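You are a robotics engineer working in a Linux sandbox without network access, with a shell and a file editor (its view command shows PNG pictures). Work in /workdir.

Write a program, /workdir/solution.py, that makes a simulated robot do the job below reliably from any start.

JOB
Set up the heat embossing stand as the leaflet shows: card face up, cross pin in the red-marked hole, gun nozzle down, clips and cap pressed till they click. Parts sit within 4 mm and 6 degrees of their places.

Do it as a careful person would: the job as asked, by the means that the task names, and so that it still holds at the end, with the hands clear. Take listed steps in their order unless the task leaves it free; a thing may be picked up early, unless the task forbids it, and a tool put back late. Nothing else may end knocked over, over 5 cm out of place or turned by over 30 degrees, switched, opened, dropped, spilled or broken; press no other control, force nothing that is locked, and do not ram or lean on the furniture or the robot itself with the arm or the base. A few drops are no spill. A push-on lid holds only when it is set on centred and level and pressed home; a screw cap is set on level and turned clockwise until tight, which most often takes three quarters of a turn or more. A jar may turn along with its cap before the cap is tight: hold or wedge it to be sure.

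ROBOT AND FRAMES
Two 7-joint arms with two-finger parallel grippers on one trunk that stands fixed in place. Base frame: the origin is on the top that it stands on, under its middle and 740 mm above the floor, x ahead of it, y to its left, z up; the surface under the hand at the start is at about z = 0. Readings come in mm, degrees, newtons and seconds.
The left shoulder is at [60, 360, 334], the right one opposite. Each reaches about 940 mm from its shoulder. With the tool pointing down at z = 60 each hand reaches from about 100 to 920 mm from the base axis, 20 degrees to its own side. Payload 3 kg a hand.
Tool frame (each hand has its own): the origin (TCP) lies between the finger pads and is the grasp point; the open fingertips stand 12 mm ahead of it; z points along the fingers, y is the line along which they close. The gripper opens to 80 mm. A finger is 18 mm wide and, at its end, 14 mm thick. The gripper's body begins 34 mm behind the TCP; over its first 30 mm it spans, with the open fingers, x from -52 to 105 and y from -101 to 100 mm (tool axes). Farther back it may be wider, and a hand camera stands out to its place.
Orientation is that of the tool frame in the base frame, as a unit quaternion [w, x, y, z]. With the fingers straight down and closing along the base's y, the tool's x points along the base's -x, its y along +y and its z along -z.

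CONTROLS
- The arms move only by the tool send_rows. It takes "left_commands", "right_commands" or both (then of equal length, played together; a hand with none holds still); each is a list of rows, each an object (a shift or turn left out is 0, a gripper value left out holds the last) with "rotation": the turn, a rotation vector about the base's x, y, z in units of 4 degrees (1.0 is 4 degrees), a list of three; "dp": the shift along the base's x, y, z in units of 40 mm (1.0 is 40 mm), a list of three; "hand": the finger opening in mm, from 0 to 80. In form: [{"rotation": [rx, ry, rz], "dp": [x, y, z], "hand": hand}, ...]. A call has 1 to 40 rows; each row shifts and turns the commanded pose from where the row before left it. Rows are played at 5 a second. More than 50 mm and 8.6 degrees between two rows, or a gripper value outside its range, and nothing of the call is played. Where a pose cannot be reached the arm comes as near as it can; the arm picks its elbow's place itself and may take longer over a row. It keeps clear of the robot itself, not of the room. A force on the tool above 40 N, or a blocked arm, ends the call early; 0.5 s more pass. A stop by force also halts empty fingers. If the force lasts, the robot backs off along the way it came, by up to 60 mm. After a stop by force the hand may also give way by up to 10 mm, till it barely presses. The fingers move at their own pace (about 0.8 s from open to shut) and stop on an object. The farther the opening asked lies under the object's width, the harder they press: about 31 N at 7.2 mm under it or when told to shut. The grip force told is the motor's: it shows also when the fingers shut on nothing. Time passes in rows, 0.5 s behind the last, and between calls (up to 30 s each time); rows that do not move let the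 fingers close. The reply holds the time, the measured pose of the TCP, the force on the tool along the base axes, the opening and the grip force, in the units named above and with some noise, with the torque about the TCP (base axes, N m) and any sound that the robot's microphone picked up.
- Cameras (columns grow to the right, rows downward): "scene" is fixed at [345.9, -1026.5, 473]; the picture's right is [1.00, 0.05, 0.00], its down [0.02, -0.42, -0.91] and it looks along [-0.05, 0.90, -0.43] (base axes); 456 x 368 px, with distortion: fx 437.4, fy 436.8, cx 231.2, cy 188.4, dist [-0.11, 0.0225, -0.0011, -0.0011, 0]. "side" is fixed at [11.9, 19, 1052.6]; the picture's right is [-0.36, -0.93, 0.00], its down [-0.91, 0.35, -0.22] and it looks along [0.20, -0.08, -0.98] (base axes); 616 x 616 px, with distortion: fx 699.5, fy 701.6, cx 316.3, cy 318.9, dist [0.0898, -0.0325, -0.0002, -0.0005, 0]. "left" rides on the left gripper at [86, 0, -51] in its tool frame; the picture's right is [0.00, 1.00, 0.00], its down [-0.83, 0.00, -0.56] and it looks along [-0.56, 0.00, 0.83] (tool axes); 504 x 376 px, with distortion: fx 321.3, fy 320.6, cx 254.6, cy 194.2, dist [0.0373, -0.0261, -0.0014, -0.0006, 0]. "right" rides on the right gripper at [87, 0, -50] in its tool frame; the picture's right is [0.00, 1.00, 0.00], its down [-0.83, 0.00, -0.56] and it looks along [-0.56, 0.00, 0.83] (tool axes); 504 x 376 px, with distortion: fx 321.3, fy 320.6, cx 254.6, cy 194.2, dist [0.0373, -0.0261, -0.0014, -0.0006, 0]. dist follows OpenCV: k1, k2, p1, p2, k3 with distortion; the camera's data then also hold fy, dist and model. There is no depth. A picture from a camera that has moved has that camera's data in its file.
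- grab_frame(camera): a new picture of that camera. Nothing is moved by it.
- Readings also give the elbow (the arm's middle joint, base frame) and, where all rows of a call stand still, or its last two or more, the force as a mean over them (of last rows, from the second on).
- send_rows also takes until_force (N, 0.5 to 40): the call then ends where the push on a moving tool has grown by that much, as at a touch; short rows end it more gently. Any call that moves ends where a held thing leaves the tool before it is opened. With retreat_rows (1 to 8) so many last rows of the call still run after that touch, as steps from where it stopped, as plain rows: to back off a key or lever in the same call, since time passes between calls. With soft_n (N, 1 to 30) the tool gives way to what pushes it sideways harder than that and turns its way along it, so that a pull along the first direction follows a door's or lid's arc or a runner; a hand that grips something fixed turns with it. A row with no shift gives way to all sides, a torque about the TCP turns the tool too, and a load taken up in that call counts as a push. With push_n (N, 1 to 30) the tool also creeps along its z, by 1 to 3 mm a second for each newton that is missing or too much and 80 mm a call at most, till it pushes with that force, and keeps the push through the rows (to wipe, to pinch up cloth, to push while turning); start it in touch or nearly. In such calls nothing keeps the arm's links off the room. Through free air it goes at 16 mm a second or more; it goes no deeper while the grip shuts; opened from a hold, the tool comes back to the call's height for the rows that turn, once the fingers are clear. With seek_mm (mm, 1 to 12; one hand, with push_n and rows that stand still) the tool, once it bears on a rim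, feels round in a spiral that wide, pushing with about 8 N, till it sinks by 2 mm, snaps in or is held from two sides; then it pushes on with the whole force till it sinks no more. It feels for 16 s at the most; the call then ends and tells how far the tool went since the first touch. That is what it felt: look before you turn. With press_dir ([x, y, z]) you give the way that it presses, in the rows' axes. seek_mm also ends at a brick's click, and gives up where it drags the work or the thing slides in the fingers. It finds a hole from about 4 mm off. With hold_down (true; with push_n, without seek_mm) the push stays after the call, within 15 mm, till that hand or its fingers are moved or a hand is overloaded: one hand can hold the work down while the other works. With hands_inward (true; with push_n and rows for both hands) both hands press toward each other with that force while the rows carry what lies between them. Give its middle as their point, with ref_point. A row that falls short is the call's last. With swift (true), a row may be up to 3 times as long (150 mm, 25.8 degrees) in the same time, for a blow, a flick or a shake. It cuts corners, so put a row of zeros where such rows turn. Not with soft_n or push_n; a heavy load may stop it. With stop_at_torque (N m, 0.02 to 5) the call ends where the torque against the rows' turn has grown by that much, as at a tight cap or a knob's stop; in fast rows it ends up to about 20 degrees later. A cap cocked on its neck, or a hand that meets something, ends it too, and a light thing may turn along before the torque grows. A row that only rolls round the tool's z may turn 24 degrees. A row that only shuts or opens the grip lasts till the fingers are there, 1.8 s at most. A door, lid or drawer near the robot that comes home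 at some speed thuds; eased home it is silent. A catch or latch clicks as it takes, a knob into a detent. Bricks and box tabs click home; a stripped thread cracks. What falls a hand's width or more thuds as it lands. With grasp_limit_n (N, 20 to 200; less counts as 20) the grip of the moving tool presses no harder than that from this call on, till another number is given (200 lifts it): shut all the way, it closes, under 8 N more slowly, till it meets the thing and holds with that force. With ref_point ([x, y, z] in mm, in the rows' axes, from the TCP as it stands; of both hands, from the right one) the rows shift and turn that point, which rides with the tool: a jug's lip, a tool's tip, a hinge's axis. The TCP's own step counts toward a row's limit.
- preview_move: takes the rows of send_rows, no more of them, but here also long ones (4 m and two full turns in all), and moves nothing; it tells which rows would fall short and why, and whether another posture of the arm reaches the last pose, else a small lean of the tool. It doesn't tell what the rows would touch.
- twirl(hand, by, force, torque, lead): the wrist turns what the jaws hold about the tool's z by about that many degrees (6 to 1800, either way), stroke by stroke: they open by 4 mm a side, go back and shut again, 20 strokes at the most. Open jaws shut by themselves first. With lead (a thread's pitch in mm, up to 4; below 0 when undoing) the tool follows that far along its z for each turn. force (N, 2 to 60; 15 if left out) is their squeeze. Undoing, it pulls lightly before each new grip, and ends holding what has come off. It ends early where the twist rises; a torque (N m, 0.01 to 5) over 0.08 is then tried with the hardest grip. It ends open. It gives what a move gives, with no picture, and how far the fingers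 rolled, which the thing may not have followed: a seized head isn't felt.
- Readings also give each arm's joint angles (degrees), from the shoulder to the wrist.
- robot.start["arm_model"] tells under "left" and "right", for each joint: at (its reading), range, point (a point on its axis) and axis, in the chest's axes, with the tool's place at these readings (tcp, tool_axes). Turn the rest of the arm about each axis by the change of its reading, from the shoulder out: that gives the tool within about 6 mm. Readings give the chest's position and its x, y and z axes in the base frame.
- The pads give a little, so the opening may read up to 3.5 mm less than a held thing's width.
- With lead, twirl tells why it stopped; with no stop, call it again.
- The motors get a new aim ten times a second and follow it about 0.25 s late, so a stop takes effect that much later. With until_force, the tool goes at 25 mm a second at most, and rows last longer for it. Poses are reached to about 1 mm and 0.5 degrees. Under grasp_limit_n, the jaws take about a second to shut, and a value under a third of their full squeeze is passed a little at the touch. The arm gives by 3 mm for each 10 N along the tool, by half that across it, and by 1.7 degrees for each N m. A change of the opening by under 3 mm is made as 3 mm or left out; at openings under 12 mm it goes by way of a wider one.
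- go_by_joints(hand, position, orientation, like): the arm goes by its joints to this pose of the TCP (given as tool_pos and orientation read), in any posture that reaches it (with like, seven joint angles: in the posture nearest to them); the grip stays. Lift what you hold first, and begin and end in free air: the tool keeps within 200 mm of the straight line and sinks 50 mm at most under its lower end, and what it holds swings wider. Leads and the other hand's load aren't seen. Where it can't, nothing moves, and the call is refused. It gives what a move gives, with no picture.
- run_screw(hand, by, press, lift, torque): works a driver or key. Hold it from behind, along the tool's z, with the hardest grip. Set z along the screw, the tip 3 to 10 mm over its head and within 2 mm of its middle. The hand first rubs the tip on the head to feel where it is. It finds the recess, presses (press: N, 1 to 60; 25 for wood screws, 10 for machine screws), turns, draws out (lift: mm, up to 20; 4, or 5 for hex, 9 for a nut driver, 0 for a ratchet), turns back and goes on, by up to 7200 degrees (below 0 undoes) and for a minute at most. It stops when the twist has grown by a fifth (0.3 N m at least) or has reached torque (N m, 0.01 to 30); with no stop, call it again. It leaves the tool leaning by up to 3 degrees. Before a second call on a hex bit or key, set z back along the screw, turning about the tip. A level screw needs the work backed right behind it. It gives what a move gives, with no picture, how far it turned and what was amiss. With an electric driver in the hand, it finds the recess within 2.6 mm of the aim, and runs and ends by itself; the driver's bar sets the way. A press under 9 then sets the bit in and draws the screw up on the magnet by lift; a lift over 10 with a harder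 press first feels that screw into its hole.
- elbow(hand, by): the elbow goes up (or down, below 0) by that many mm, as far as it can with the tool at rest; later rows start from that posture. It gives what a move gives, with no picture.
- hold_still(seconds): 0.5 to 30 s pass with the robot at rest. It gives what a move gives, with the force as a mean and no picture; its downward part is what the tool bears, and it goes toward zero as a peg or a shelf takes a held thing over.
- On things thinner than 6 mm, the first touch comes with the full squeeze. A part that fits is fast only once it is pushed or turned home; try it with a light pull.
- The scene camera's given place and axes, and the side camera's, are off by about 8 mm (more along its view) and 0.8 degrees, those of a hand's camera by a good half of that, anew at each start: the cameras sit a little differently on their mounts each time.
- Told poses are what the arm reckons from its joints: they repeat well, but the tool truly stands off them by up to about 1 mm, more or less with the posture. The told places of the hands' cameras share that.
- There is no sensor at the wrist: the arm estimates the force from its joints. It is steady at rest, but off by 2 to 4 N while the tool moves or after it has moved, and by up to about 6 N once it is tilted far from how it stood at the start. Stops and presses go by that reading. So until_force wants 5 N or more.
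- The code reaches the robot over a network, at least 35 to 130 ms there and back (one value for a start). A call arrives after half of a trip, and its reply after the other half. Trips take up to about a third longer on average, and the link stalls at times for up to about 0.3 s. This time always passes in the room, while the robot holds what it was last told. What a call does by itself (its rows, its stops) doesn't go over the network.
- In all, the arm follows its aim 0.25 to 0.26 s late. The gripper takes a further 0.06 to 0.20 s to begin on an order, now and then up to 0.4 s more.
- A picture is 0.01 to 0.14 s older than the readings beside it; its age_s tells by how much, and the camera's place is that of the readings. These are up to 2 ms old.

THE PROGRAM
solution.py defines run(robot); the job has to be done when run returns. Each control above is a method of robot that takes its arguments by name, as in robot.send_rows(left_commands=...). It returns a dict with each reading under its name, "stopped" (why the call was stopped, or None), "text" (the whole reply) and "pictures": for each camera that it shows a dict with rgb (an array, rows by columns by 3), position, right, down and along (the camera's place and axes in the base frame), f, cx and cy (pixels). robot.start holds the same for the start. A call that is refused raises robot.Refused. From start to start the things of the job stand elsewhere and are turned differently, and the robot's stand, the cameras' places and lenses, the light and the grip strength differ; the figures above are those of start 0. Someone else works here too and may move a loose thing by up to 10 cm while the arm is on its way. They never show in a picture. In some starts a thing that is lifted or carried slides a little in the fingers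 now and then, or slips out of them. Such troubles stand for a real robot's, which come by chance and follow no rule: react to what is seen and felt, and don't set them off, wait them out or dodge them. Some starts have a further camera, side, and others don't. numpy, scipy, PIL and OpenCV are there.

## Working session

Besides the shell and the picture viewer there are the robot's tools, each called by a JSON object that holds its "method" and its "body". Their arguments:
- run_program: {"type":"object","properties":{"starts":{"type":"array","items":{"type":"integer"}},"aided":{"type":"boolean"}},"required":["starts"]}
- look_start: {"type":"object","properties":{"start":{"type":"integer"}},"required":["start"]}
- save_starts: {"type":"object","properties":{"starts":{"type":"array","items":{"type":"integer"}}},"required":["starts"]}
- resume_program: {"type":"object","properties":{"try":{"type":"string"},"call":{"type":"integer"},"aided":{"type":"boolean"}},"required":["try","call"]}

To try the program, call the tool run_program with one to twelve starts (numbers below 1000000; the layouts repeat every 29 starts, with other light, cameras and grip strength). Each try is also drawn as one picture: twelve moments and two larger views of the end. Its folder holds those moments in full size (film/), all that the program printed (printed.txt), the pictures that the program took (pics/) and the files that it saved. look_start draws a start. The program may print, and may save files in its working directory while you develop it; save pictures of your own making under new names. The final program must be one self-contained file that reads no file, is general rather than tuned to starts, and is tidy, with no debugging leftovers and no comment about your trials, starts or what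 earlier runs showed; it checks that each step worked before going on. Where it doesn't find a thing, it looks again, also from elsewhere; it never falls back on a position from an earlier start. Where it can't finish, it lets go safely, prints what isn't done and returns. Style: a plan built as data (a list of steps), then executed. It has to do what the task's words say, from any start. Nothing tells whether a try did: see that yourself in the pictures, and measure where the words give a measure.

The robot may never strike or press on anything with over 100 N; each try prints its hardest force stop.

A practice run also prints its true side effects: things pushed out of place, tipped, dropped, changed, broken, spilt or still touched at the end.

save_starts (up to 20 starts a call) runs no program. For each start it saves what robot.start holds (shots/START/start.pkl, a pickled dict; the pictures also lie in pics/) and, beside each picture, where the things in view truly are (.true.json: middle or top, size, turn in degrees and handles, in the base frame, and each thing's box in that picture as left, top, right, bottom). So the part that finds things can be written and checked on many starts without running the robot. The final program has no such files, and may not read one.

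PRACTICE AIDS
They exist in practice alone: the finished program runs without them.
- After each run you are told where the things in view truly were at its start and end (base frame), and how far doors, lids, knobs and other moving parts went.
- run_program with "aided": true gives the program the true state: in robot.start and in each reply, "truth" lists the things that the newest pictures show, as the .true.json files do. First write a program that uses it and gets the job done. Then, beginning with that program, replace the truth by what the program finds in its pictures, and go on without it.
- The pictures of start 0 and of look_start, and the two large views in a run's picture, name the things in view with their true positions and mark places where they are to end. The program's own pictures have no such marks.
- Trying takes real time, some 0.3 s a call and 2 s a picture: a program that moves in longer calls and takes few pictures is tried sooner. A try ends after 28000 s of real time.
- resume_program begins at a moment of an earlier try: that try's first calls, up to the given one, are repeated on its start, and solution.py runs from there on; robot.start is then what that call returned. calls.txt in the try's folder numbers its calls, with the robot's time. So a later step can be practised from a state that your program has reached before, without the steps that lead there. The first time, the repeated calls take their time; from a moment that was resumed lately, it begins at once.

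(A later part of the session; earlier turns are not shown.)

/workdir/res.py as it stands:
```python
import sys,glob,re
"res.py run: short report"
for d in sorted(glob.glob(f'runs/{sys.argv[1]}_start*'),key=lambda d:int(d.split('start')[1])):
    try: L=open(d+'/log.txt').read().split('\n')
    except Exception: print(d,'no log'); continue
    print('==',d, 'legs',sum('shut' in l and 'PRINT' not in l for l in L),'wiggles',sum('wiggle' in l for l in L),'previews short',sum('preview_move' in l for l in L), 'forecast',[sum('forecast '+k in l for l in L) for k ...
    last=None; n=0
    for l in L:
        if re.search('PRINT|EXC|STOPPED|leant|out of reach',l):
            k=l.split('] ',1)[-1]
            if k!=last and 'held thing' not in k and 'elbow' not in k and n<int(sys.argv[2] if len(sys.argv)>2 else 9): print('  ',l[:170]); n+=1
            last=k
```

{"method": "run_program", "body": {"starts": [172,173,174,175,176,177,178,179,180,181,182,183], "aided": true}}

```text
start 172: the program ran to its end; ended at 598 s after 460 calls; force stops 0; side effects: none; picture: runs/058_start172/film.png
truly, at the start (base frame, mm): gold powder pot middle [246.0, 12.0, 28.0], turned -157.0 degrees; copper powder pot middle [147.0, -153.0, 19.0], turned -54.0 degrees; silver powder pot middle [224.0, -153.0, 28.0], turned -4.0 degrees; white tile middle [321.0, 318.0, 13.0], turned 180.0 degrees; powdered card middle [330.0, 255.0, 20.0], turned -90.0 degrees; square column middle [440.0, 135.0, 88.0], turned -90.0 degrees; cross pin middle [355.0, -238.0, 18.0], turned 152.0 degrees; holder arm middle [322.0, 145.0, 25.0], turned -90.0 degrees; cordless heat gun middle [446.0, -310.0, 32.0], turned -180.0 degrees; red clip middle [176.0, 257.0, 18.0],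 turned 123.0 degrees; red clip middle [261.0, 234.0, 18.0], turned 34.0 degrees; column cap middle [113.0, 121.0, 8.0], turned 170.0 degrees; heat stand leaflet middle [615.0, -62.0, 133.0], turned -90.0 degrees; stand base middle [380.0, -50.0, 31.0], turned -90.0 degrees; purple project board middle [335.0, -50.0, 16.0], turned -90.0 degrees; patterned paper pad middle [615.0, 590.0, 5.0], turned -83.0 degrees
truly, at the end (base frame, mm): gold powder pot middle [330.0, -136.0, 42.0], turned 162.0 degrees; copper powder pot middle [380.0, -137.0, 42.0], turned -54.0 degrees; silver powder pot middle [430.0, -136.0, 42.0], turned -13.0 degrees; white tile middle [352.0, -16.0, 27.0], turned -90.0 degrees; powdered card middle [352.0, -15.0, 33.0], turned -90.0 degrees; square column middle [426.0, -15.0, 102.0], turned -90.0 degrees; cross pin middle [426.0, -20.0, 110.0], turned -180.0 degrees; holder arm middle [382.0, -15.0, 126.0], turned -90.0 degrees; cordless heat gun middle [347.0, -15.0, 175.0], turned -62.0 degrees; red clip middle [352.0, 38.0, 44.0], turned 113.0 degrees; red clip middle [352.0, -68.0, 44.0], turned 5.0 degrees; column cap middle [423.0, -15.0, 181.0], turned 151.0 degrees
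Trying again, as the hand touched something on its way to the tile.
The stand is set up.

start 173: the program ran to its end; ended at 581 s after 433 calls; force stops 0; side effects: none; picture: runs/058_start173/film.png
truly, at the start (base frame, mm): gold powder pot middle [150.0, -56.0, 19.0], turned -150.0 degrees; copper powder pot middle [183.0, -139.0, 28.0], turned -114.0 degrees; silver powder pot middle [235.0, -8.0, 28.0], turned 180.0 degrees; white tile middle [443.0, 247.0, 13.0], turned -172.0 degrees; powdered card middle [330.0, 205.0, 20.0], turned -90.0 degrees; square column middle [440.0, 85.0, 88.0], turned -90.0 degrees; cross pin middle [355.0, -288.0, 18.0], turned 152.0 degrees; holder arm middle [333.0, 76.0, 25.0], turned -104.0 degrees; cordless heat gun middle [446.0, -360.0, 32.0], turned -180.0 degrees; red clip middle [171.0, 231.0, 18.0], turned 47.0 degrees; red clip middle [82.0, 147.0, 9.0], turned 149.0 degrees; column cap middle [199.0, -269.0, 17.0], turned 180.0 degrees; heat stand leaflet middle [624.0, -103.0, 133.0], turned -89.0 degrees; stand base middle [380.0, -100.0, 31.0], turned -90.0 degrees; purple project board middle [335.0, -100.0, 16.0], turned -90.0 degrees
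truly, at the end (base frame, mm): gold powder pot middle [330.0, -187.0, 42.0], turned -180.0 degrees; copper powder pot middle [380.0, -187.0, 42.0], turned -124.0 degrees; silver powder pot middle [430.0, -187.0, 42.0], turned 130.0 degrees; white tile middle [352.0, -65.0, 27.0], turned 90.0 degrees; powdered card middle [353.0, -66.0, 33.0], turned -90.0 degrees; square column middle [426.0, -65.0, 102.0], turned -90.0 degrees; cross pin middle [425.0, -71.0, 110.0], turned -179.0 degrees; holder arm middle [382.0, -65.0, 126.0], turned -90.0 degrees; cordless heat gun middle [346.0, -65.0, 175.0], turned -82.0 degrees; red clip middle [352.0, -118.0, 44.0], turned 85.0 degrees; red clip middle [352.0, -12.0, 44.0], turned 119.0 degrees; column cap middle [423.0, -65.0, 181.0], turned -140.0 degrees
The stand is set up.

start 174: the program ran to its end; ended at 778 s after 526 calls; force stops 0; side effects: none; picture: runs/058_start174/film.png
truly, at the start (base frame, mm): gold powder pot middle [228.0, -95.0, 28.0], turned -109.0 degrees; copper powder pot middle [193.0, -287.0, 28.0], turned -112.0 degrees; silver powder pot middle [134.0, -129.0, 17.0], turned -92.0 degrees; white tile middle [473.0, 73.0, 13.0], turned 103.0 degrees; powdered card middle [330.0, 105.0, 20.0], turned -90.0 degrees; square column middle [440.0, -15.0, 88.0], turned -90.0 degrees; cross pin middle [356.0, -388.0, 18.0], turned 152.0 degrees; holder arm middle [322.0, -5.0, 25.0], turned -90.0 degrees; cordless heat gun middle [446.0, -460.0, 32.0], turned -180.0 degrees; red clip middle [203.0, 128.0, 18.0], turned 111.0 degrees; red clip middle [183.0, 196.0, 16.0], turned 162.0 degrees; column cap middle [203.0, -10.0, 17.0], turned 178.0 degrees; heat stand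 leaflet middle [623.0, -226.0, 133.0], turned -89.0 degrees; stand base middle [380.0, -200.0, 31.0], turned -90.0 degrees
truly, at the end (base frame, mm): gold powder pot middle [331.0, -286.0, 42.0], turned -110.0 degrees; copper powder pot middle [380.0, -286.0, 42.0], turned -103.0 degrees; silver powder pot middle [430.0, -285.0, 42.0], turned 86.0 degrees; white tile middle [352.0, -164.0, 27.0], turned 90.0 degrees; powdered card middle [352.0, -164.0, 33.0], turned -90.0 degrees; square column middle [426.0, -165.0, 102.0], turned -90.0 degrees; cross pin middle [426.0, -169.0, 110.0], turned -177.0 degrees; holder arm middle [382.0, -165.0, 126.0], turned -90.0 degrees; cordless heat gun middle [346.0, -164.0, 175.0], turned -99.0 degrees; red clip middle [352.0, -218.0, 44.0], turned -38.0 degrees; red clip middle [352.0, -112.0, 44.0], turned -143.0 degrees; column cap middle [424.0, -165.0, 181.0], turned 148.0 degrees; heat stand leaflet middle [623.0, -226.0, 133.0], turned -89.0 degrees
Trying again, as the card has left the fingers.
Trying again, as the silver pot has left the fingers.
The stand is set up.

start 175: the program ran to its end; ended at 673 s after 470 calls; force stops 0; side effects: none; picture: runs/058_start175/film.png
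truly, at the start (base frame, mm): gold powder pot middle [225.0, -139.0, 28.0], turned -62.0 degrees; copper powder pot middle [235.0, -192.0, 28.0], turned -88.0 degrees; silver powder pot middle [164.0, -110.0, 19.0], turned 80.0 degrees; white tile middle [549.0, 155.0, 13.0], turned 175.0 degrees; powdered card middle [380.0, 205.0, 20.0], turned -90.0 degrees; square column middle [490.0, 85.0, 88.0], turned -90.0 degrees; cross pin middle [405.0, -288.0, 18.0], turned 152.0 degrees; holder arm middle [372.0, 95.0, 25.0], turned -90.0 degrees; cordless heat gun middle [496.0, -360.0, 32.0], turned -180.0 degrees; red clip middle [184.0, 184.0, 9.0], turned 178.0 degrees; red clip middle [306.0, 264.0, 18.0], turned 46.0 degrees; column cap middle [251.0, 53.0, 17.0], turned 21.0 degrees; heat stand leaflet middle [676.0, -145.0, 133.0], turned -89.0 degrees; stand base middle [430.0, -100.0, 31.0], turned -90.0 degrees; teal ribbon reel middle [720.0, -600.0, 10.0], turned 90.0 degrees; purple project board middle [385.0, -100.0, 16.0], turned -90.0 degrees
truly, at the end (base frame, mm): gold powder pot middle [380.0, -186.0, 42.0], turned -52.0 degrees; copper powder pot middle [431.0, -186.0, 42.0], turned -97.0 degrees; silver powder pot middle [480.0, -187.0, 42.0], turned 69.0 degrees; white tile middle [402.0, -65.0, 27.0], turned 90.0 degrees; powdered card middle [402.0, -65.0, 33.0], turned -90.0 degrees; square column middle [476.0, -65.0, 102.0], turned -90.0 degrees; cross pin middle [476.0, -70.0, 110.0], turned 0.0 degrees; holder arm middle [432.0, -65.0, 126.0], turned -90.0 degrees; cordless heat gun middle [397.0, -64.0, 175.0], turned -80.0 degrees; red clip middle [402.0, -12.0, 44.0], turned -174.0 degrees; red clip middle [402.0, -118.0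, 44.0], turned -32.0 degrees; column cap middle [474.0, -65.0, 181.0], turned -9.0 degrees
Trying again, as the card has left the fingers.
Trying again, as the card has left the fingers.
The stand is set up.

start 176: the program ran to its end; ended at 620 s after 454 calls; force stops 0; side effects: none; picture: runs/058_start176/film.png
truly, at the start (base frame, mm): gold powder pot middle [302.0, -46.0, 28.0], turned -70.0 degrees; copper powder pot middle [181.0, -44.0, 19.0], turned -38.0 degrees; silver powder pot middle [235.0, -126.0, 28.0], turned 143.0 degrees; white tile middle [513.0, 240.0, 13.0], turned 54.0 degrees; powdered card middle [380.0, 205.0, 20.0], turned -90.0 degrees; square column middle [490.0, 85.0, 88.0], turned -90.0 degrees; cross pin middle [405.0, -288.0, 18.0], turned 152.0 degrees; holder arm middle [372.0, 95.0, 25.0], turned -90.0 degrees; cordless heat gun middle [496.0, -360.0, 32.0], turned -180.0 degrees; red clip middle [208.0, 236.0, 14.0], turned 13.0 degrees; red clip middle [293.0, 189.0, 18.0], turned -14.0 degrees; column cap middle [211.0, 15.0, 13.0], turned 1.0 degrees; heat stand leaflet middle [685.0, -142.0, 133.0], turned -90.0 degrees; napkin middle [431.0, 461.0, 27.0], its own corners [[329.0, 567.0, 45.0], [367.0, 430.0, 0.0], [522.0, 365.0, 8.0], [581.0, 446.0, 15.0]], 23% lying open; stand base middle [430.0, -100.0, 31.0], turned -90.0 degrees; patterned paper pad middle [665.0, 540.0, 5.0], turned -83.0 degrees
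truly, at the end (base frame, mm): gold powder pot middle [380.0, -187.0, 42.0], turned -71.0 degrees; copper powder pot middle [430.0, -187.0, 42.0], turned -88.0 degrees; silver powder pot middle [481.0, -187.0, 42.0], turned 133.0 degrees; white tile middle [403.0, -65.0, 27.0], turned 90.0 degrees; powdered card middle [403.0, -66.0, 33.0], turned -90.0 degrees; square column middle [476.0, -66.0, 102.0], turned -90.0 degrees; cross pin middle [476.0, -69.0, 110.0], turned 1.0 degrees; holder arm middle [432.0, -66.0, 126.0], turned -90.0 degrees; cordless heat gun middle [397.0, -67.0, 175.0], turned -70.0 degrees; red clip middle [402.0, -12.0, 44.0], turned -27.0 degrees; red clip middle [403.0, -118.0, 44.0], turned -53.0 degrees; column cap middle [474.0, -66.0, 181.0], turned -12.0 degrees
Trying again, as the cap is not where it was.
The stand is set up.

start 177: the program ran to its end; ended at 644 s after 471 calls; force stops 1, the hardest at 40 N; side effects: none; picture: runs/058_start177/film.png
truly, at the start (base frame, mm): gold powder pot middle [234.0, -180.0, 28.0], turned 124.0 degrees; copper powder pot middle [305.0, -176.0, 28.0], turned 116.0 degrees; silver powder pot middle [242.0, -76.0, 28.0], turned 89.0 degrees; white tile middle [453.0, 302.0, 11.0], turned -90.0 degrees; powdered card middle [380.0, 205.0, 20.0], turned -90.0 degrees; square column middle [490.0, 85.0, 88.0], turned -90.0 degrees; cross pin middle [406.0, -288.0, 18.0], turned 152.0 degrees; holder arm middle [372.0, 95.0, 25.0], turned -90.0 degrees; cordless heat gun middle [496.0, -360.0, 32.0], turned -180.0 degrees; red clip middle [244.0, 237.0, 18.0], turned 16.0 degrees; red clip middle [178.0, 119.0, 9.0], turned 7.0 degrees; column cap middle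 [221.0, 12.0, 17.0], turned -70.0 degrees; heat stand leaflet middle [682.0, -119.0, 133.0], turned -91.0 degrees; stand base middle [430.0, -100.0, 31.0], turned -90.0 degrees; purple project board middle [385.0, -100.0, 16.0], turned -90.0 degrees; napkin middle [431.0, 461.0, 27.0], its own corners [[329.0, 567.0, 45.0], [367.0, 430.0, 0.0], [522.0, 366.0, 8.0], [581.0, 447.0, 15.0]], 23% lying open
truly, at the end (base frame, mm): gold powder pot middle [381.0, -186.0, 42.0], turned 144.0 degrees; copper powder pot middle [431.0, -186.0, 42.0], turned 96.0 degrees; silver powder pot middle [481.0, -186.0, 42.0], turned 69.0 degrees; white tile middle [402.0, -65.0, 27.0], turned -90.0 degrees; powdered card middle [403.0, -65.0, 33.0], turned -90.0 degrees; square column middle [476.0, -65.0, 102.0], turned -90.0 degrees; cross pin middle [476.0, -71.0, 110.0], turned -1.0 degrees; holder arm middle [432.0, -64.0, 126.0], turned -90.0 degrees; cordless heat gun middle [397.0, -64.0, 175.0], turned -73.0 degrees; red clip middle [402.0, -118.0, 44.0], turned -25.0 degrees; red clip middle [402.0, -12.0, 44.0], turned -16.0 degrees; column cap middle [474.0, -65.0, 181.0], turned -68.0 degrees
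The stand is set up.

start 178: the program ran to its end; ended at 622 s after 436 calls; force stops 0; side effects: none; picture: runs/058_start178/film.png
truly, at the start (base frame, mm): gold powder pot middle [175.0, -68.0, 17.0], turned -108.0 degrees; copper powder pot middle [202.0, 36.0, 19.0], turned -154.0 degrees; silver powder pot middle [272.0, -97.0, 28.0], turned 105.0 degrees; white tile middle [472.0, 333.0, 13.0], turned -97.0 degrees; powdered card middle [380.0, 255.0, 20.0], turned -90.0 degrees; square column middle [490.0, 135.0, 88.0], turned -90.0 degrees; cross pin middle [406.0, -238.0, 18.0], turned 152.0 degrees; holder arm middle [371.0, 145.0, 25.0], turned -90.0 degrees; cordless heat gun middle [496.0, -310.0, 32.0], turned -180.0 degrees; red clip middle [239.0, 286.0, 18.0], turned 10.0 degrees; red clip middle [292.0, 386.0, 9.0], turned -133.0 degrees; column cap middle [238.0, 153.0, 17.0], turned -109.0 degrees; heat stand leaflet middle [674.0, -54.0, 133.0], turned -90.0 degrees; napkin middle [430.0, 511.0, 27.0], its own corners [[329.0, 617.0, 45.0], [367.0, 480.0, 0.0], [522.0, 416.0, 8.0], [581.0, 497.0, 15.0]], 23% lying open; stand base middle [430.0, -50.0, 31.0], turned -90.0 degrees; patterned paper pad middle [665.0, 590.0, 5.0], turned -83.0 degrees
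truly, at the end (base frame, mm): gold powder pot middle [381.0, -136.0, 42.0], turned 20.0 degrees; copper powder pot middle [430.0, -135.0, 42.0], turned 166.0 degrees; silver powder pot middle [480.0, -136.0, 42.0], turned 84.0 degrees; white tile middle [403.0, -14.0, 27.0], turned -90.0 degrees; powdered card middle [403.0, -14.0, 33.0], turned -90.0 degrees; square column middle [476.0, -14.0, 102.0], turned -90.0 degrees; cross pin middle [476.0, -19.0, 110.0], turned -1.0 degrees; holder arm middle [432.0, -14.0, 126.0], turned -90.0 degrees; cordless heat gun middle [397.0, -14.0, 175.0], turned -52.0 degrees; red clip middle [402.0, -68.0, 44.0], turned -21.0 degrees; red clip middle [402.0, 38.0, 44.0], turned -113.0 degrees; column cap middle [474.0, -14.0, 181.0], turned -150.0 degrees
The stand is set up.

start 179: the program ran to its end; ended at 677 s after 515 calls; force stops 0; side effects: none; picture: runs/058_start179/film.png
truly, at the start (base frame, mm): gold powder pot middle [132.0, -139.0, 17.0], turned 108.0 degrees; copper powder pot middle [145.0, 4.0, 19.0], turned -100.0 degrees; silver powder pot middle [211.0, 30.0, 28.0], turned 63.0 degrees; white tile middle [494.0, 300.0, 13.0], turned 67.0 degrees; powdered card middle [330.0, 255.0, 20.0], turned -90.0 degrees; square column middle [440.0, 135.0, 88.0], turned -90.0 degrees; cross pin middle [355.0, -238.0, 18.0], turned 152.0 degrees; holder arm middle [322.0, 145.0, 25.0], turned -90.0 degrees; cordless heat gun middle [446.0, -310.0, 32.0], turned -180.0 degrees; red clip middle [164.0, 255.0, 16.0], turned -25.0 degrees; red clip middle [239.0, 346.0, 16.0], turned -139.0 degrees; column cap middle [89.0, 135.0, 8.0], turned 145.0 degrees; heat stand leaflet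 middle [621.0, -129.0, 133.0], turned -92.0 degrees; stand base middle [380.0, -50.0, 31.0], turned -90.0 degrees; purple project board middle [335.0, -50.0, 16.0], turned -90.0 degrees; napkin middle [381.0, 511.0, 27.0], its own corners [[279.0, 617.0, 45.0], [317.0, 480.0, 0.0], [472.0, 415.0, 8.0], [531.0, 496.0, 15.0]], 23% lying open
truly, at the end (base frame, mm): gold powder pot middle [330.0, -136.0, 42.0], turned -1.0 degrees; copper powder pot middle [380.0, -136.0, 42.0], turned -100.0 degrees; silver powder pot middle [431.0, -136.0, 42.0], turned 23.0 degrees; white tile middle [353.0, -15.0, 27.0], turned 90.0 degrees; powdered card middle [351.0, -14.0, 33.0], turned -90.0 degrees; square column middle [426.0, -15.0, 102.0], turned -90.0 degrees; cross pin middle [426.0, -18.0, 110.0], turned -179.0 degrees; holder arm middle [382.0, -15.0, 126.0], turned -90.0 degrees; cordless heat gun middle [347.0, -14.0, 175.0], turned 48.0 degrees; red clip middle [352.0, 38.0, 44.0], turned -152.0 degrees; red clip middle [352.0, -68.0, 44.0], turned -103.0 degrees; column cap middle [423.0, -14.0, 181.0], turned 125.0 degrees
The stand is set up.

start 180: the program ran to its end; ended at 615 s after 461 calls; force stops 0; side effects: none; picture: runs/058_start180/film.png
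truly, at the start (base frame, mm): gold powder pot middle [183.0, -25.0, 17.0], turned -88.0 degrees; copper powder pot middle [305.0, -9.0, 28.0], turned 4.0 degrees; silver powder pot middle [237.0, -109.0, 28.0], turned -34.0 degrees; white tile middle [545.0, 177.0, 13.0], turned 83.0 degrees; powdered card middle [380.0, 205.0, 20.0], turned -90.0 degrees; square column middle [490.0, 85.0, 88.0], turned -90.0 degrees; cross pin middle [406.0, -288.0, 18.0], turned 152.0 degrees; holder arm middle [372.0, 95.0, 25.0], turned -90.0 degrees; cordless heat gun middle [496.0, -360.0, 32.0], turned -180.0 degrees; red clip middle [175.0, 185.0, 9.0], turned 174.0 degrees; red clip middle [167.0, 269.0, 9.0], turned -29.0 degrees; column cap middle [136.0, 56.0, 8.0], turned 49.0 degrees; heat stand leaflet middle [676.0, -142.0, 133.0], turned -92.0 degrees; stand base middle [430.0, -100.0, 31.0], turned -90.0 degrees; purple project board middle [385.0, -100.0, 16.0], turned -90.0 degrees
truly, at the end (base frame, mm): gold powder pot middle [380.0, -185.0, 42.0], turned -113.0 degrees; copper powder pot middle [431.0, -186.0, 42.0], turned -26.0 degrees; silver powder pot middle [481.0, -186.0, 42.0], turned -54.0 degrees; white tile middle [402.0, -65.0, 27.0], turned 90.0 degrees; powdered card middle [402.0, -64.0, 33.0], turned -90.0 degrees; square column middle [476.0, -65.0, 102.0], turned -90.0 degrees; cross pin middle [476.0, -68.0, 110.0], turned -178.0 degrees; holder arm middle [432.0, -65.0, 126.0], turned -90.0 degrees; cordless heat gun middle [397.0, -64.0, 175.0], turned -80.0 degrees; red clip middle [402.0, -12.0, 44.0], turned 143.0 degrees; red clip middle [402.0, -118.0, 44.0], turned 160.0 degrees; column cap middle [474.0, -65.0, 181.0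], turned 59.0 degrees
The stand is set up.

start 181: the program ran to its end; ended at 571 s after 433 calls; force stops 0; side effects: none; picture: runs/058_start181/film.png
truly, at the start (base frame, mm): gold powder pot middle [280.0, -94.0, 28.0], turned -147.0 degrees; copper powder pot middle [197.0, -83.0, 19.0], turned -136.0 degrees; silver powder pot middle [245.0, -240.0, 28.0], turned 90.0 degrees; white tile middle [504.0, 207.0, 13.0], turned -20.0 degrees; powdered card middle [380.0, 155.0, 20.0], turned -90.0 degrees; square column middle [490.0, 35.0, 88.0], turned -90.0 degrees; cross pin middle [406.0, -338.0, 18.0], turned 152.0 degrees; holder arm middle [372.0, 45.0, 25.0], turned -90.0 degrees; cordless heat gun middle [496.0, -410.0, 32.0], turned -180.0 degrees; red clip middle [163.0, 141.0, 9.0], turned -28.0 degrees; red clip middle [237.0, 217.0, 18.0], turned 135.0 degrees; column cap middle [209.0, 31.0, 13.0], turned 145.0 degrees; stand base middle [430.0, -150.0, 31.0], turned -90.0 degrees; heat stand leaflet middle [674.0, -102.0, 133.0], turned -87.0 degrees; purple project board middle [385.0, -150.0, 16.0], turned -90.0 degrees
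truly, at the end (base frame, mm): gold powder pot middle [381.0, -236.0, 42.0], turned -147.0 degrees; copper powder pot middle [431.0, -236.0, 42.0], turned -146.0 degrees; silver powder pot middle [481.0, -236.0, 42.0], turned 170.0 degrees; white tile middle [403.0, -115.0, 27.0], turned -90.0 degrees; powdered card middle [403.0, -115.0, 33.0], turned -90.0 degrees; square column middle [476.0, -115.0, 102.0], turned -90.0 degrees; cross pin middle [476.0, -121.0, 110.0], turned 1.0 degrees; holder arm middle [432.0, -115.0, 126.0], turned -90.0 degrees; cordless heat gun middle [397.0, -115.0, 175.0], turned -92.0 degrees; red clip middle [402.0, -62.0, 44.0], turned -59.0 degrees; red clip middle [402.0, -168.0, 44.0], turned 124.0 degrees; column cap middle [474.0, -115.0, 181.0], turned 38.0 degrees
The stand is set up.

start 182: the program ran to its end; ended at 698 s after 523 calls; force stops 0; side effects: none; picture: runs/058_start182/film.png
truly, at the start (base frame, mm): gold powder pot middle [174.0, -155.0, 17.0], turned -102.0 degrees; copper powder pot middle [179.0, -57.0, 17.0], turned 78.0 degrees; silver powder pot middle [274.0, -38.0, 28.0], turned 26.0 degrees; white tile middle [542.0, 230.0, 13.0], turned -55.0 degrees; powdered card middle [380.0, 205.0, 20.0], turned -90.0 degrees; square column middle [490.0, 85.0, 88.0], turned -90.0 degrees; cross pin middle [406.0, -288.0, 18.0], turned 152.0 degrees; holder arm middle [372.0, 95.0, 25.0], turned -90.0 degrees; cordless heat gun middle [496.0, -360.0, 32.0], turned -180.0 degrees; red clip middle [231.0, 207.0, 18.0], turned -170.0 degrees; red clip middle [268.0, 287.0, 18.0], turned 120.0 degrees; column cap middle [168.0, 75.0, 8.0], turned 125.0 degrees; heat stand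 leaflet middle [668.0, -86.0, 133.0], turned -89.0 degrees; stand base middle [430.0, -100.0, 31.0], turned -90.0 degrees; purple project board middle [385.0, -100.0, 16.0], turned -90.0 degrees; napkin middle [431.0, 461.0, 27.0], its own corners [[329.0, 567.0, 45.0], [367.0, 430.0, 0.0], [522.0, 366.0, 8.0], [581.0, 447.0, 15.0]], 23% lying open
truly, at the end (base frame, mm): gold powder pot middle [380.0, -185.0, 42.0], turned 139.0 degrees; copper powder pot middle [430.0, -185.0, 42.0], turned 95.0 degrees; silver powder pot middle [480.0, -186.0, 42.0], turned 5.0 degrees; white tile middle [403.0, -64.0, 27.0], turned -90.0 degrees; powdered card middle [402.0, -65.0, 33.0], turned -90.0 degrees; square column middle [476.0, -65.0, 102.0], turned -90.0 degrees; cross pin middle [476.0, -68.0, 110.0], turned -1.0 degrees; holder arm middle [432.0, -65.0, 126.0], turned -90.0 degrees; cordless heat gun middle [397.0, -64.0, 175.0], turned -71.0 degrees; red clip middle [402.0, -12.0, 44.0], turned 159.0 degrees; red clip middle [402.0, -118.0, 44.0], turned 150.0 degrees; column cap middle [474.0, -65.0, 181.0], turned 125.0 degrees
Trying again, as the copper pot is not where it was.
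The stand is set up.

start 183: the program ran to its end; ended at 592 s after 429 calls; force stops 0; side effects: none; picture: runs/058_start183/film.png
truly, at the start (base frame, mm): gold powder pot middle [306.0, -118.0, 28.0], turned -153.0 degrees; copper powder pot middle [228.0, -202.0, 28.0], turned 12.0 degrees; silver powder pot middle [201.0, -265.0, 23.0], turned 148.0 degrees; white tile middle [537.0, 160.0, 13.0], turned 28.0 degrees; powdered card middle [380.0, 105.0, 20.0], turned -90.0 degrees; square column middle [490.0, -15.0, 88.0], turned -90.0 degrees; cross pin middle [405.0, -388.0, 18.0], turned 152.0 degrees; holder arm middle [395.0, -20.0, 25.0], turned 66.0 degrees; cordless heat gun middle [496.0, -460.0, 32.0], turned -180.0 degrees; red clip middle [227.0, 121.0, 18.0], turned -69.0 degrees; red clip middle [299.0, 196.0, 16.0], turned -140.0 degrees; column cap middle [242.0, -81.0, 17.0], turned -69.0 degrees; heat stand leaflet middle [676.0, -253.0, 133.0], turned -89.0 degrees; stand base middle [430.0, -200.0, 31.0], turned -90.0 degrees; purple project board middle [385.0, -200.0, 16.0], turned -90.0 degrees; napkin middle [431.0, 361.0, 27.0], its own corners [[329.0, 467.0, 45.0], [367.0, 330.0, 0.0], [522.0, 265.0, 8.0], [581.0, 346.0, 15.0]], 23% lying open
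truly, at the end (base frame, mm): gold powder pot middle [381.0, -286.0, 42.0], turned -113.0 degrees; copper powder pot middle [430.0, -287.0, 42.0], turned 101.0 degrees; silver powder pot middle [480.0, -287.0, 42.0], turned -95.0 degrees; white tile middle [402.0, -166.0, 27.0], turned 90.0 degrees; powdered card middle [403.0, -165.0, 33.0], turned -90.0 degrees; square column middle [476.0, -165.0, 102.0], turned -90.0 degrees; cross pin middle [476.0, -171.0, 110.0], turned 2.0 degrees; holder arm middle [432.0, -165.0, 126.0], turned -90.0 degrees; cordless heat gun middle [397.0, -165.0, 175.0], turned -99.0 degrees; red clip middle [402.0, -218.0, 44.0], turned 167.0 degrees; red clip middle [402.0, -112.0, 44.0], turned -84.0 degrees; column cap middle [473.0, -165.0, 181.0], turned -60.0 degrees; heat stand leaflet middle [676.0, -253.0, 133.0], turned -89.0 degrees
The stand is set up.
```

```bash
cd /workdir; python3 res.py 058 | cut -c1-170; grep -v "find " runs/058_start172/log.txt | sed -n 1,22p | cut -c1-190; echo; grep -n -B7 -A6 "STOPPED" runs/058_start177/log.txt | cut -c1-220; echo; grep -B6 -A8 "card has left" runs/058_start175/log.txt | cut -c1-200
```

```text
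== runs/058_start172 legs 13 wiggles 2 previews short 0 forecast [0, 0, 0] stage 2 [460 598] cpu 113 MB 259 elbow [385. 428. -452.]
   [70 104] PRINT Trying again, as the hand touched something on its way to the tile.
   [458 586] PRINT The stand is set up.
== runs/058_start173 legs 13 wiggles 1 previews short 0 forecast [0, 0, 0] stage 2 [433 581] cpu 109 MB 259 elbow [374. 376. -438.]
   [431 569] PRINT The stand is set up.
== runs/058_start174 legs 16 wiggles 3 previews short 0 forecast [4, 0, 2] stage 8 [526 778] cpu 147 MB 260 elbow [387. 391. -463.]
   [95 137] PRINT Trying again, as the card has left the fingers.
   [277 382] PRINT Trying again, as the silver pot has left the fingers.
   [524 766] PRINT The stand is set up.
== runs/058_start175 legs 14 wiggles 2 previews short 0 forecast [0, 0, 0] stage 2 [470 673] cpu 127 MB 259 elbow [380. 408. -420.]
   [96 145] PRINT Trying again, as the card has left the fingers.
   [142 211] PRINT Trying again, as the card has left the fingers.
   [468 667] PRINT The stand is set up.
== runs/058_start176 legs 13 wiggles 2 previews short 0 forecast [0, 0, 0] stage 2 [454 620] cpu 171 MB 260 elbow [370. 390. -414.]
   [356 477] PRINT Trying again, as the cap is not where it was.
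   [452 614] PRINT The stand is set up.
== runs/058_start177 legs 14 wiggles 4 previews short 0 forecast [0, 0, 0] stage 2 [471 644] cpu 114 MB 259 elbow [371. 392. -414.]
   [164 227] STOPPED stopped in row 2 (right hand): the force on the tool passed its limit at 40 N (the readings are from after the stop); the commanded pose is now the m
   [469 635] PRINT The stand is set up.
== runs/058_start178 legs 13 wiggles 4 previews short 0 forecast [6, 3, 1] stage 2 [436 622] cpu 110 MB 260 elbow [376. 375. -407.]
   [434 614] PRINT The stand is set up.
== runs/058_start179 legs 14 wiggles 3 previews short 24 forecast [33, 0, 1] stage 4 [515 676] cpu 124 MB 259 elbow [388. 380. -384.]
   [513 668] PRINT The stand is set up.
== runs/058_start180 legs 14 wiggles 1 previews short 0 forecast [0, 0, 0] stage 4 [461 615] cpu 112 MB 259 elbow [378. 395. -415.]
   [459 606] PRINT The stand is set up.
== runs/058_start181 legs 13 wiggles 3 previews short 0 forecast [0, 0, 0] stage 2 [433 571] cpu 121 MB 259 elbow [379. 380. -361.]
   [431 563] PRINT The stand is set up.
== runs/058_start182 legs 15 wiggles 0 previews short 0 forecast [12, 0, 0] stage 7 [523 698] cpu 137 MB 259 elbow [407. 404. -415.]
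   [238 311] PRINT Trying again, as the copper pot is not where it was.
   [521 689] PRINT The stand is set up.
== runs/058_start183 legs 13 wiggles 1 previews short 0 forecast [0, 0, 0] stage 3 [429 592] cpu 115 MB 260 elbow [401. 409. -388.]
   [427 580] PRINT The stand is set up.
[54 52] leg tile right [294. 319. 26.] tilt 8 cam -0 -> [352. 13. 39.] tilt 8 cam -90 1.8s
[62 93] refine tile e[0.2 0.4 -0. ] lean 0.0/0 yaw 89.7/180 0.41 13
[62 93] leg tile right [294. 319. 26.] tilt 8 cam -0 -> [352. 13. 39.] tilt 8 cam -90 1.9s
[70 104] PRINT Trying again, as the hand touched something on its way to the tile.
[78 113] track base e[0.6 0.3 -1.4] lean 0.0/0 yaw -0.2/-90 0.26 |
[78 113] confirm ok tile e[0.2 -0.5 -0.6] lean 0.2/0 yaw 89.8/180 0.89
[78 113] leg tile right [287. 318. 26.] tilt 0 cam 180 -> [353. -49. 39.] tilt 0 cam -90 1.8s
[84 123] refine tile e[0.2 -0.5 -0. ] lean 0.0/0 yaw 89.8/180 0.69 3
[84 123] leg tile right [287. 318. 26.] tilt 0 cam 180 -> [353. -49. 39.] tilt 0 cam -90 1.8s
[90 131] shut 55.0 [79. 54. -10. 82. 11. 45. 66.] [635. 0. 44. 72.]
[94 136] load tile e[0.5 1.1 -0.4] lean 2.1/1 yaw 179.9/-90 0.79
[94 136] track base e[0.3 -0.1 -1.5] lean 0.0/0 yaw -0.0/-90 0.70 |
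[96 139] settle [-0.2 -0.1 0.4] [49. 16. -2. 149. -4. 16. -39.] [349. 2. 16. -41.]
[97 141] feel touch [-0.2 0.5 6.9] F [1.1, -0.7, -0.6] gap 55.0
[98 146] wiggle [352.4 -49.7 43.4] [-0.6, 3.1, -3.9]
[99 147] short -0.9
[103 150] track base e[0.4 0.1 -1.6] lean 0.0/0 yaw 0.0/-90 0.70 |
[103 150] confirm ok tile e[-0.1 0.9 -1.5] lean 0.3/0 yaw -180.0/-90 0.93
[103 150] leg card right [330. 255. 32.] tilt 12 cam -90 -> [352. -15. 45.] tilt 12 cam -90 0.1s
[109 155] refine card e[0.1 0.5 -1.9] lean 0.0/0 yaw -9.6/-100 0.92 1
[109 155] leg card right [331. 248. 31.] tilt 12 cam -100 -> [352. -15. 45.] tilt 12 cam -90 0.1s
[116 163] shut 53.0 [63. 43. 3. 107. 3. 18. -18.] [549. 4. 18. -17.]

51-[141 199] leg second clip right [178. 120. 17.] tilt 0 cam -60 -> [402. -12. 50.] tilt 0 cam -90 1.2s
52-[147 207] shut 16.7 [52. 31. 19. 134. -32. 19. -20.] [420. 0. 16. -43.]
53-[151 211] load second clip e[0.3 3.4 -4.6] lean 5.3/0 0.70
54-[151 211] track base e[1. 0.1 -1.5] lean 0.0/0 yaw -0.1/-90 0.54 |
55-[155 216] settle [-0. 0.2 -0.2] [20. 21. 22. 141. -13. 17. -38.] [392. 5. 17. -49.]
56-[156 218] feel touch [-0.2 0.2 6.6] F [-0.4, -2.8, 1.0] gap 16.7
57-[156 218] short 4.6
58:[164 227] STOPPED stopped in row 2 (right hand): the force on the tool passed its limit at 40 N (the readings are from after the stop); the commanded pose is now the measured one
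59-[168 231] track base e[1. 0. -1.7] lean 0.0/0 yaw 0.0/-90 0.50 |
60-[168 231] confirm ok second clip e[0.4 -0.5 -0.8] lean 0.3/0 0.79
61-[173 240] shut 0.0 [24. 17. 22. 136. -14. 29. -33.] [418. 0. 29. -42.]
62-[174 245] feel touch [0.3 0.3 5.6] F [0.6, -1.0, 0.8] gap 0.0
63-[178 249] send_rows heard = snap 17.7 0.4
64-[182 252] track base e[0.5 1.1 -0.9] lean 0.0/0 yaw 0.1/-90 0.55 |

[78 119] confirm ok tile e[1.6 2. -0.9] lean 0.2/0 yaw -180.0/90 0.90
[78 119] leg card right [381. 206. 30.] tilt 0 cam -90 -> [404. -64. 43.] tilt 0 cam -90 0.1s
[86 130] refine card e[0.3 0.6 -1.9] lean 0.0/0 yaw -0.0/-90 0.84 13
[86 130] leg card right [380. 206. 30.] tilt 0 cam -90 -> [404. -64. 43.] tilt 0 cam -90 0.1s
[92 138] shut 53.0 [42. 46. 19. 101. -23. 37. -16.] [571. 0. 35. -30.]
[94 141] STOPPED stopped in row 10 (right hand): the held thing left the tool; the commanded pose is now the measured one
[96 145] PRINT Trying again, as the card has left the fingers.
[112 168] track base e[0.7 1.2 -1.3] lean 0.0/0 yaw -0.0/-90 0.67 |
[112 168] find card e[0.6 0.3 -0.4] lean 13.4/13 yaw 0.2/-90
[112 168] leg card left [396. 38. 34.] tilt 11 cam 90 -> [403. -65. 46.] tilt 24 cam 90 0.1s
[120 183] refine card e[1. 1.9 0.4] lean 13.6/13 yaw 0.6/-90 0.70 4
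[120 183] leg card left [396. 40. 34.] tilt 11 cam 91 -> [403. -65. 46.] tilt 24 cam 90 0.1s
[127 192] shut 53.0 [30. 25. 12. 137. -30. 28. -20.] [410. 10. 26. -36.]
[131 196] load card e[0.9 1.3 -0.2] lean 0.1/1 yaw -0.3/-90 0.73
[131 196] track base e[1.3 1.7 -1. ] lean 0.0/0 yaw 0.0/-90 0.60 |
[139 206] settle [-0.2 -0.6 -0. ] [38. 36. 18. 110. -28. 59. -16.] [536. 14. 56. -27.]
[140 207] STOPPED stopped in row 4 (left hand): the held thing left the tool; the commanded pose is now the measured one
[142 211] PRINT Trying again, as the card has left the fingers.
[154 226] track base e[1.4 1.4 -1.8] lean 0.0/0 yaw 0.0/-90 0.69 |
[154 226] find card e[0.7 1.6 -1.8] lean 0.0/0 yaw 0.5/-90
[154 226] leg first clip right [306. 265. 26.] tilt 0 cam -50 -> [403. -117. 50.] tilt 0 cam -130 1.2s
[161 242] elbow right [236. -141. 501.] -> [179. -116. 516.] [62. 42. 7. 98. -7. 41. -57.] tool moved 0.4
[163 243] refine first clip e[0.4 0.5 -0. ] lean 0.0/0 0.57 13
[163 243] leg first clip right [306. 264. 26.] tilt 0 cam -50 -> [403. -117. 50.] tilt 0 cam -130 1.2s
[169 252] shut 16.7 [63. 47. 6. 96. -7. 37. -57.] [592. 0. 37. -61.]
[173 257] load first clip e[0.4 -0.3 -0.2] lean 0.2/0 0.77
```

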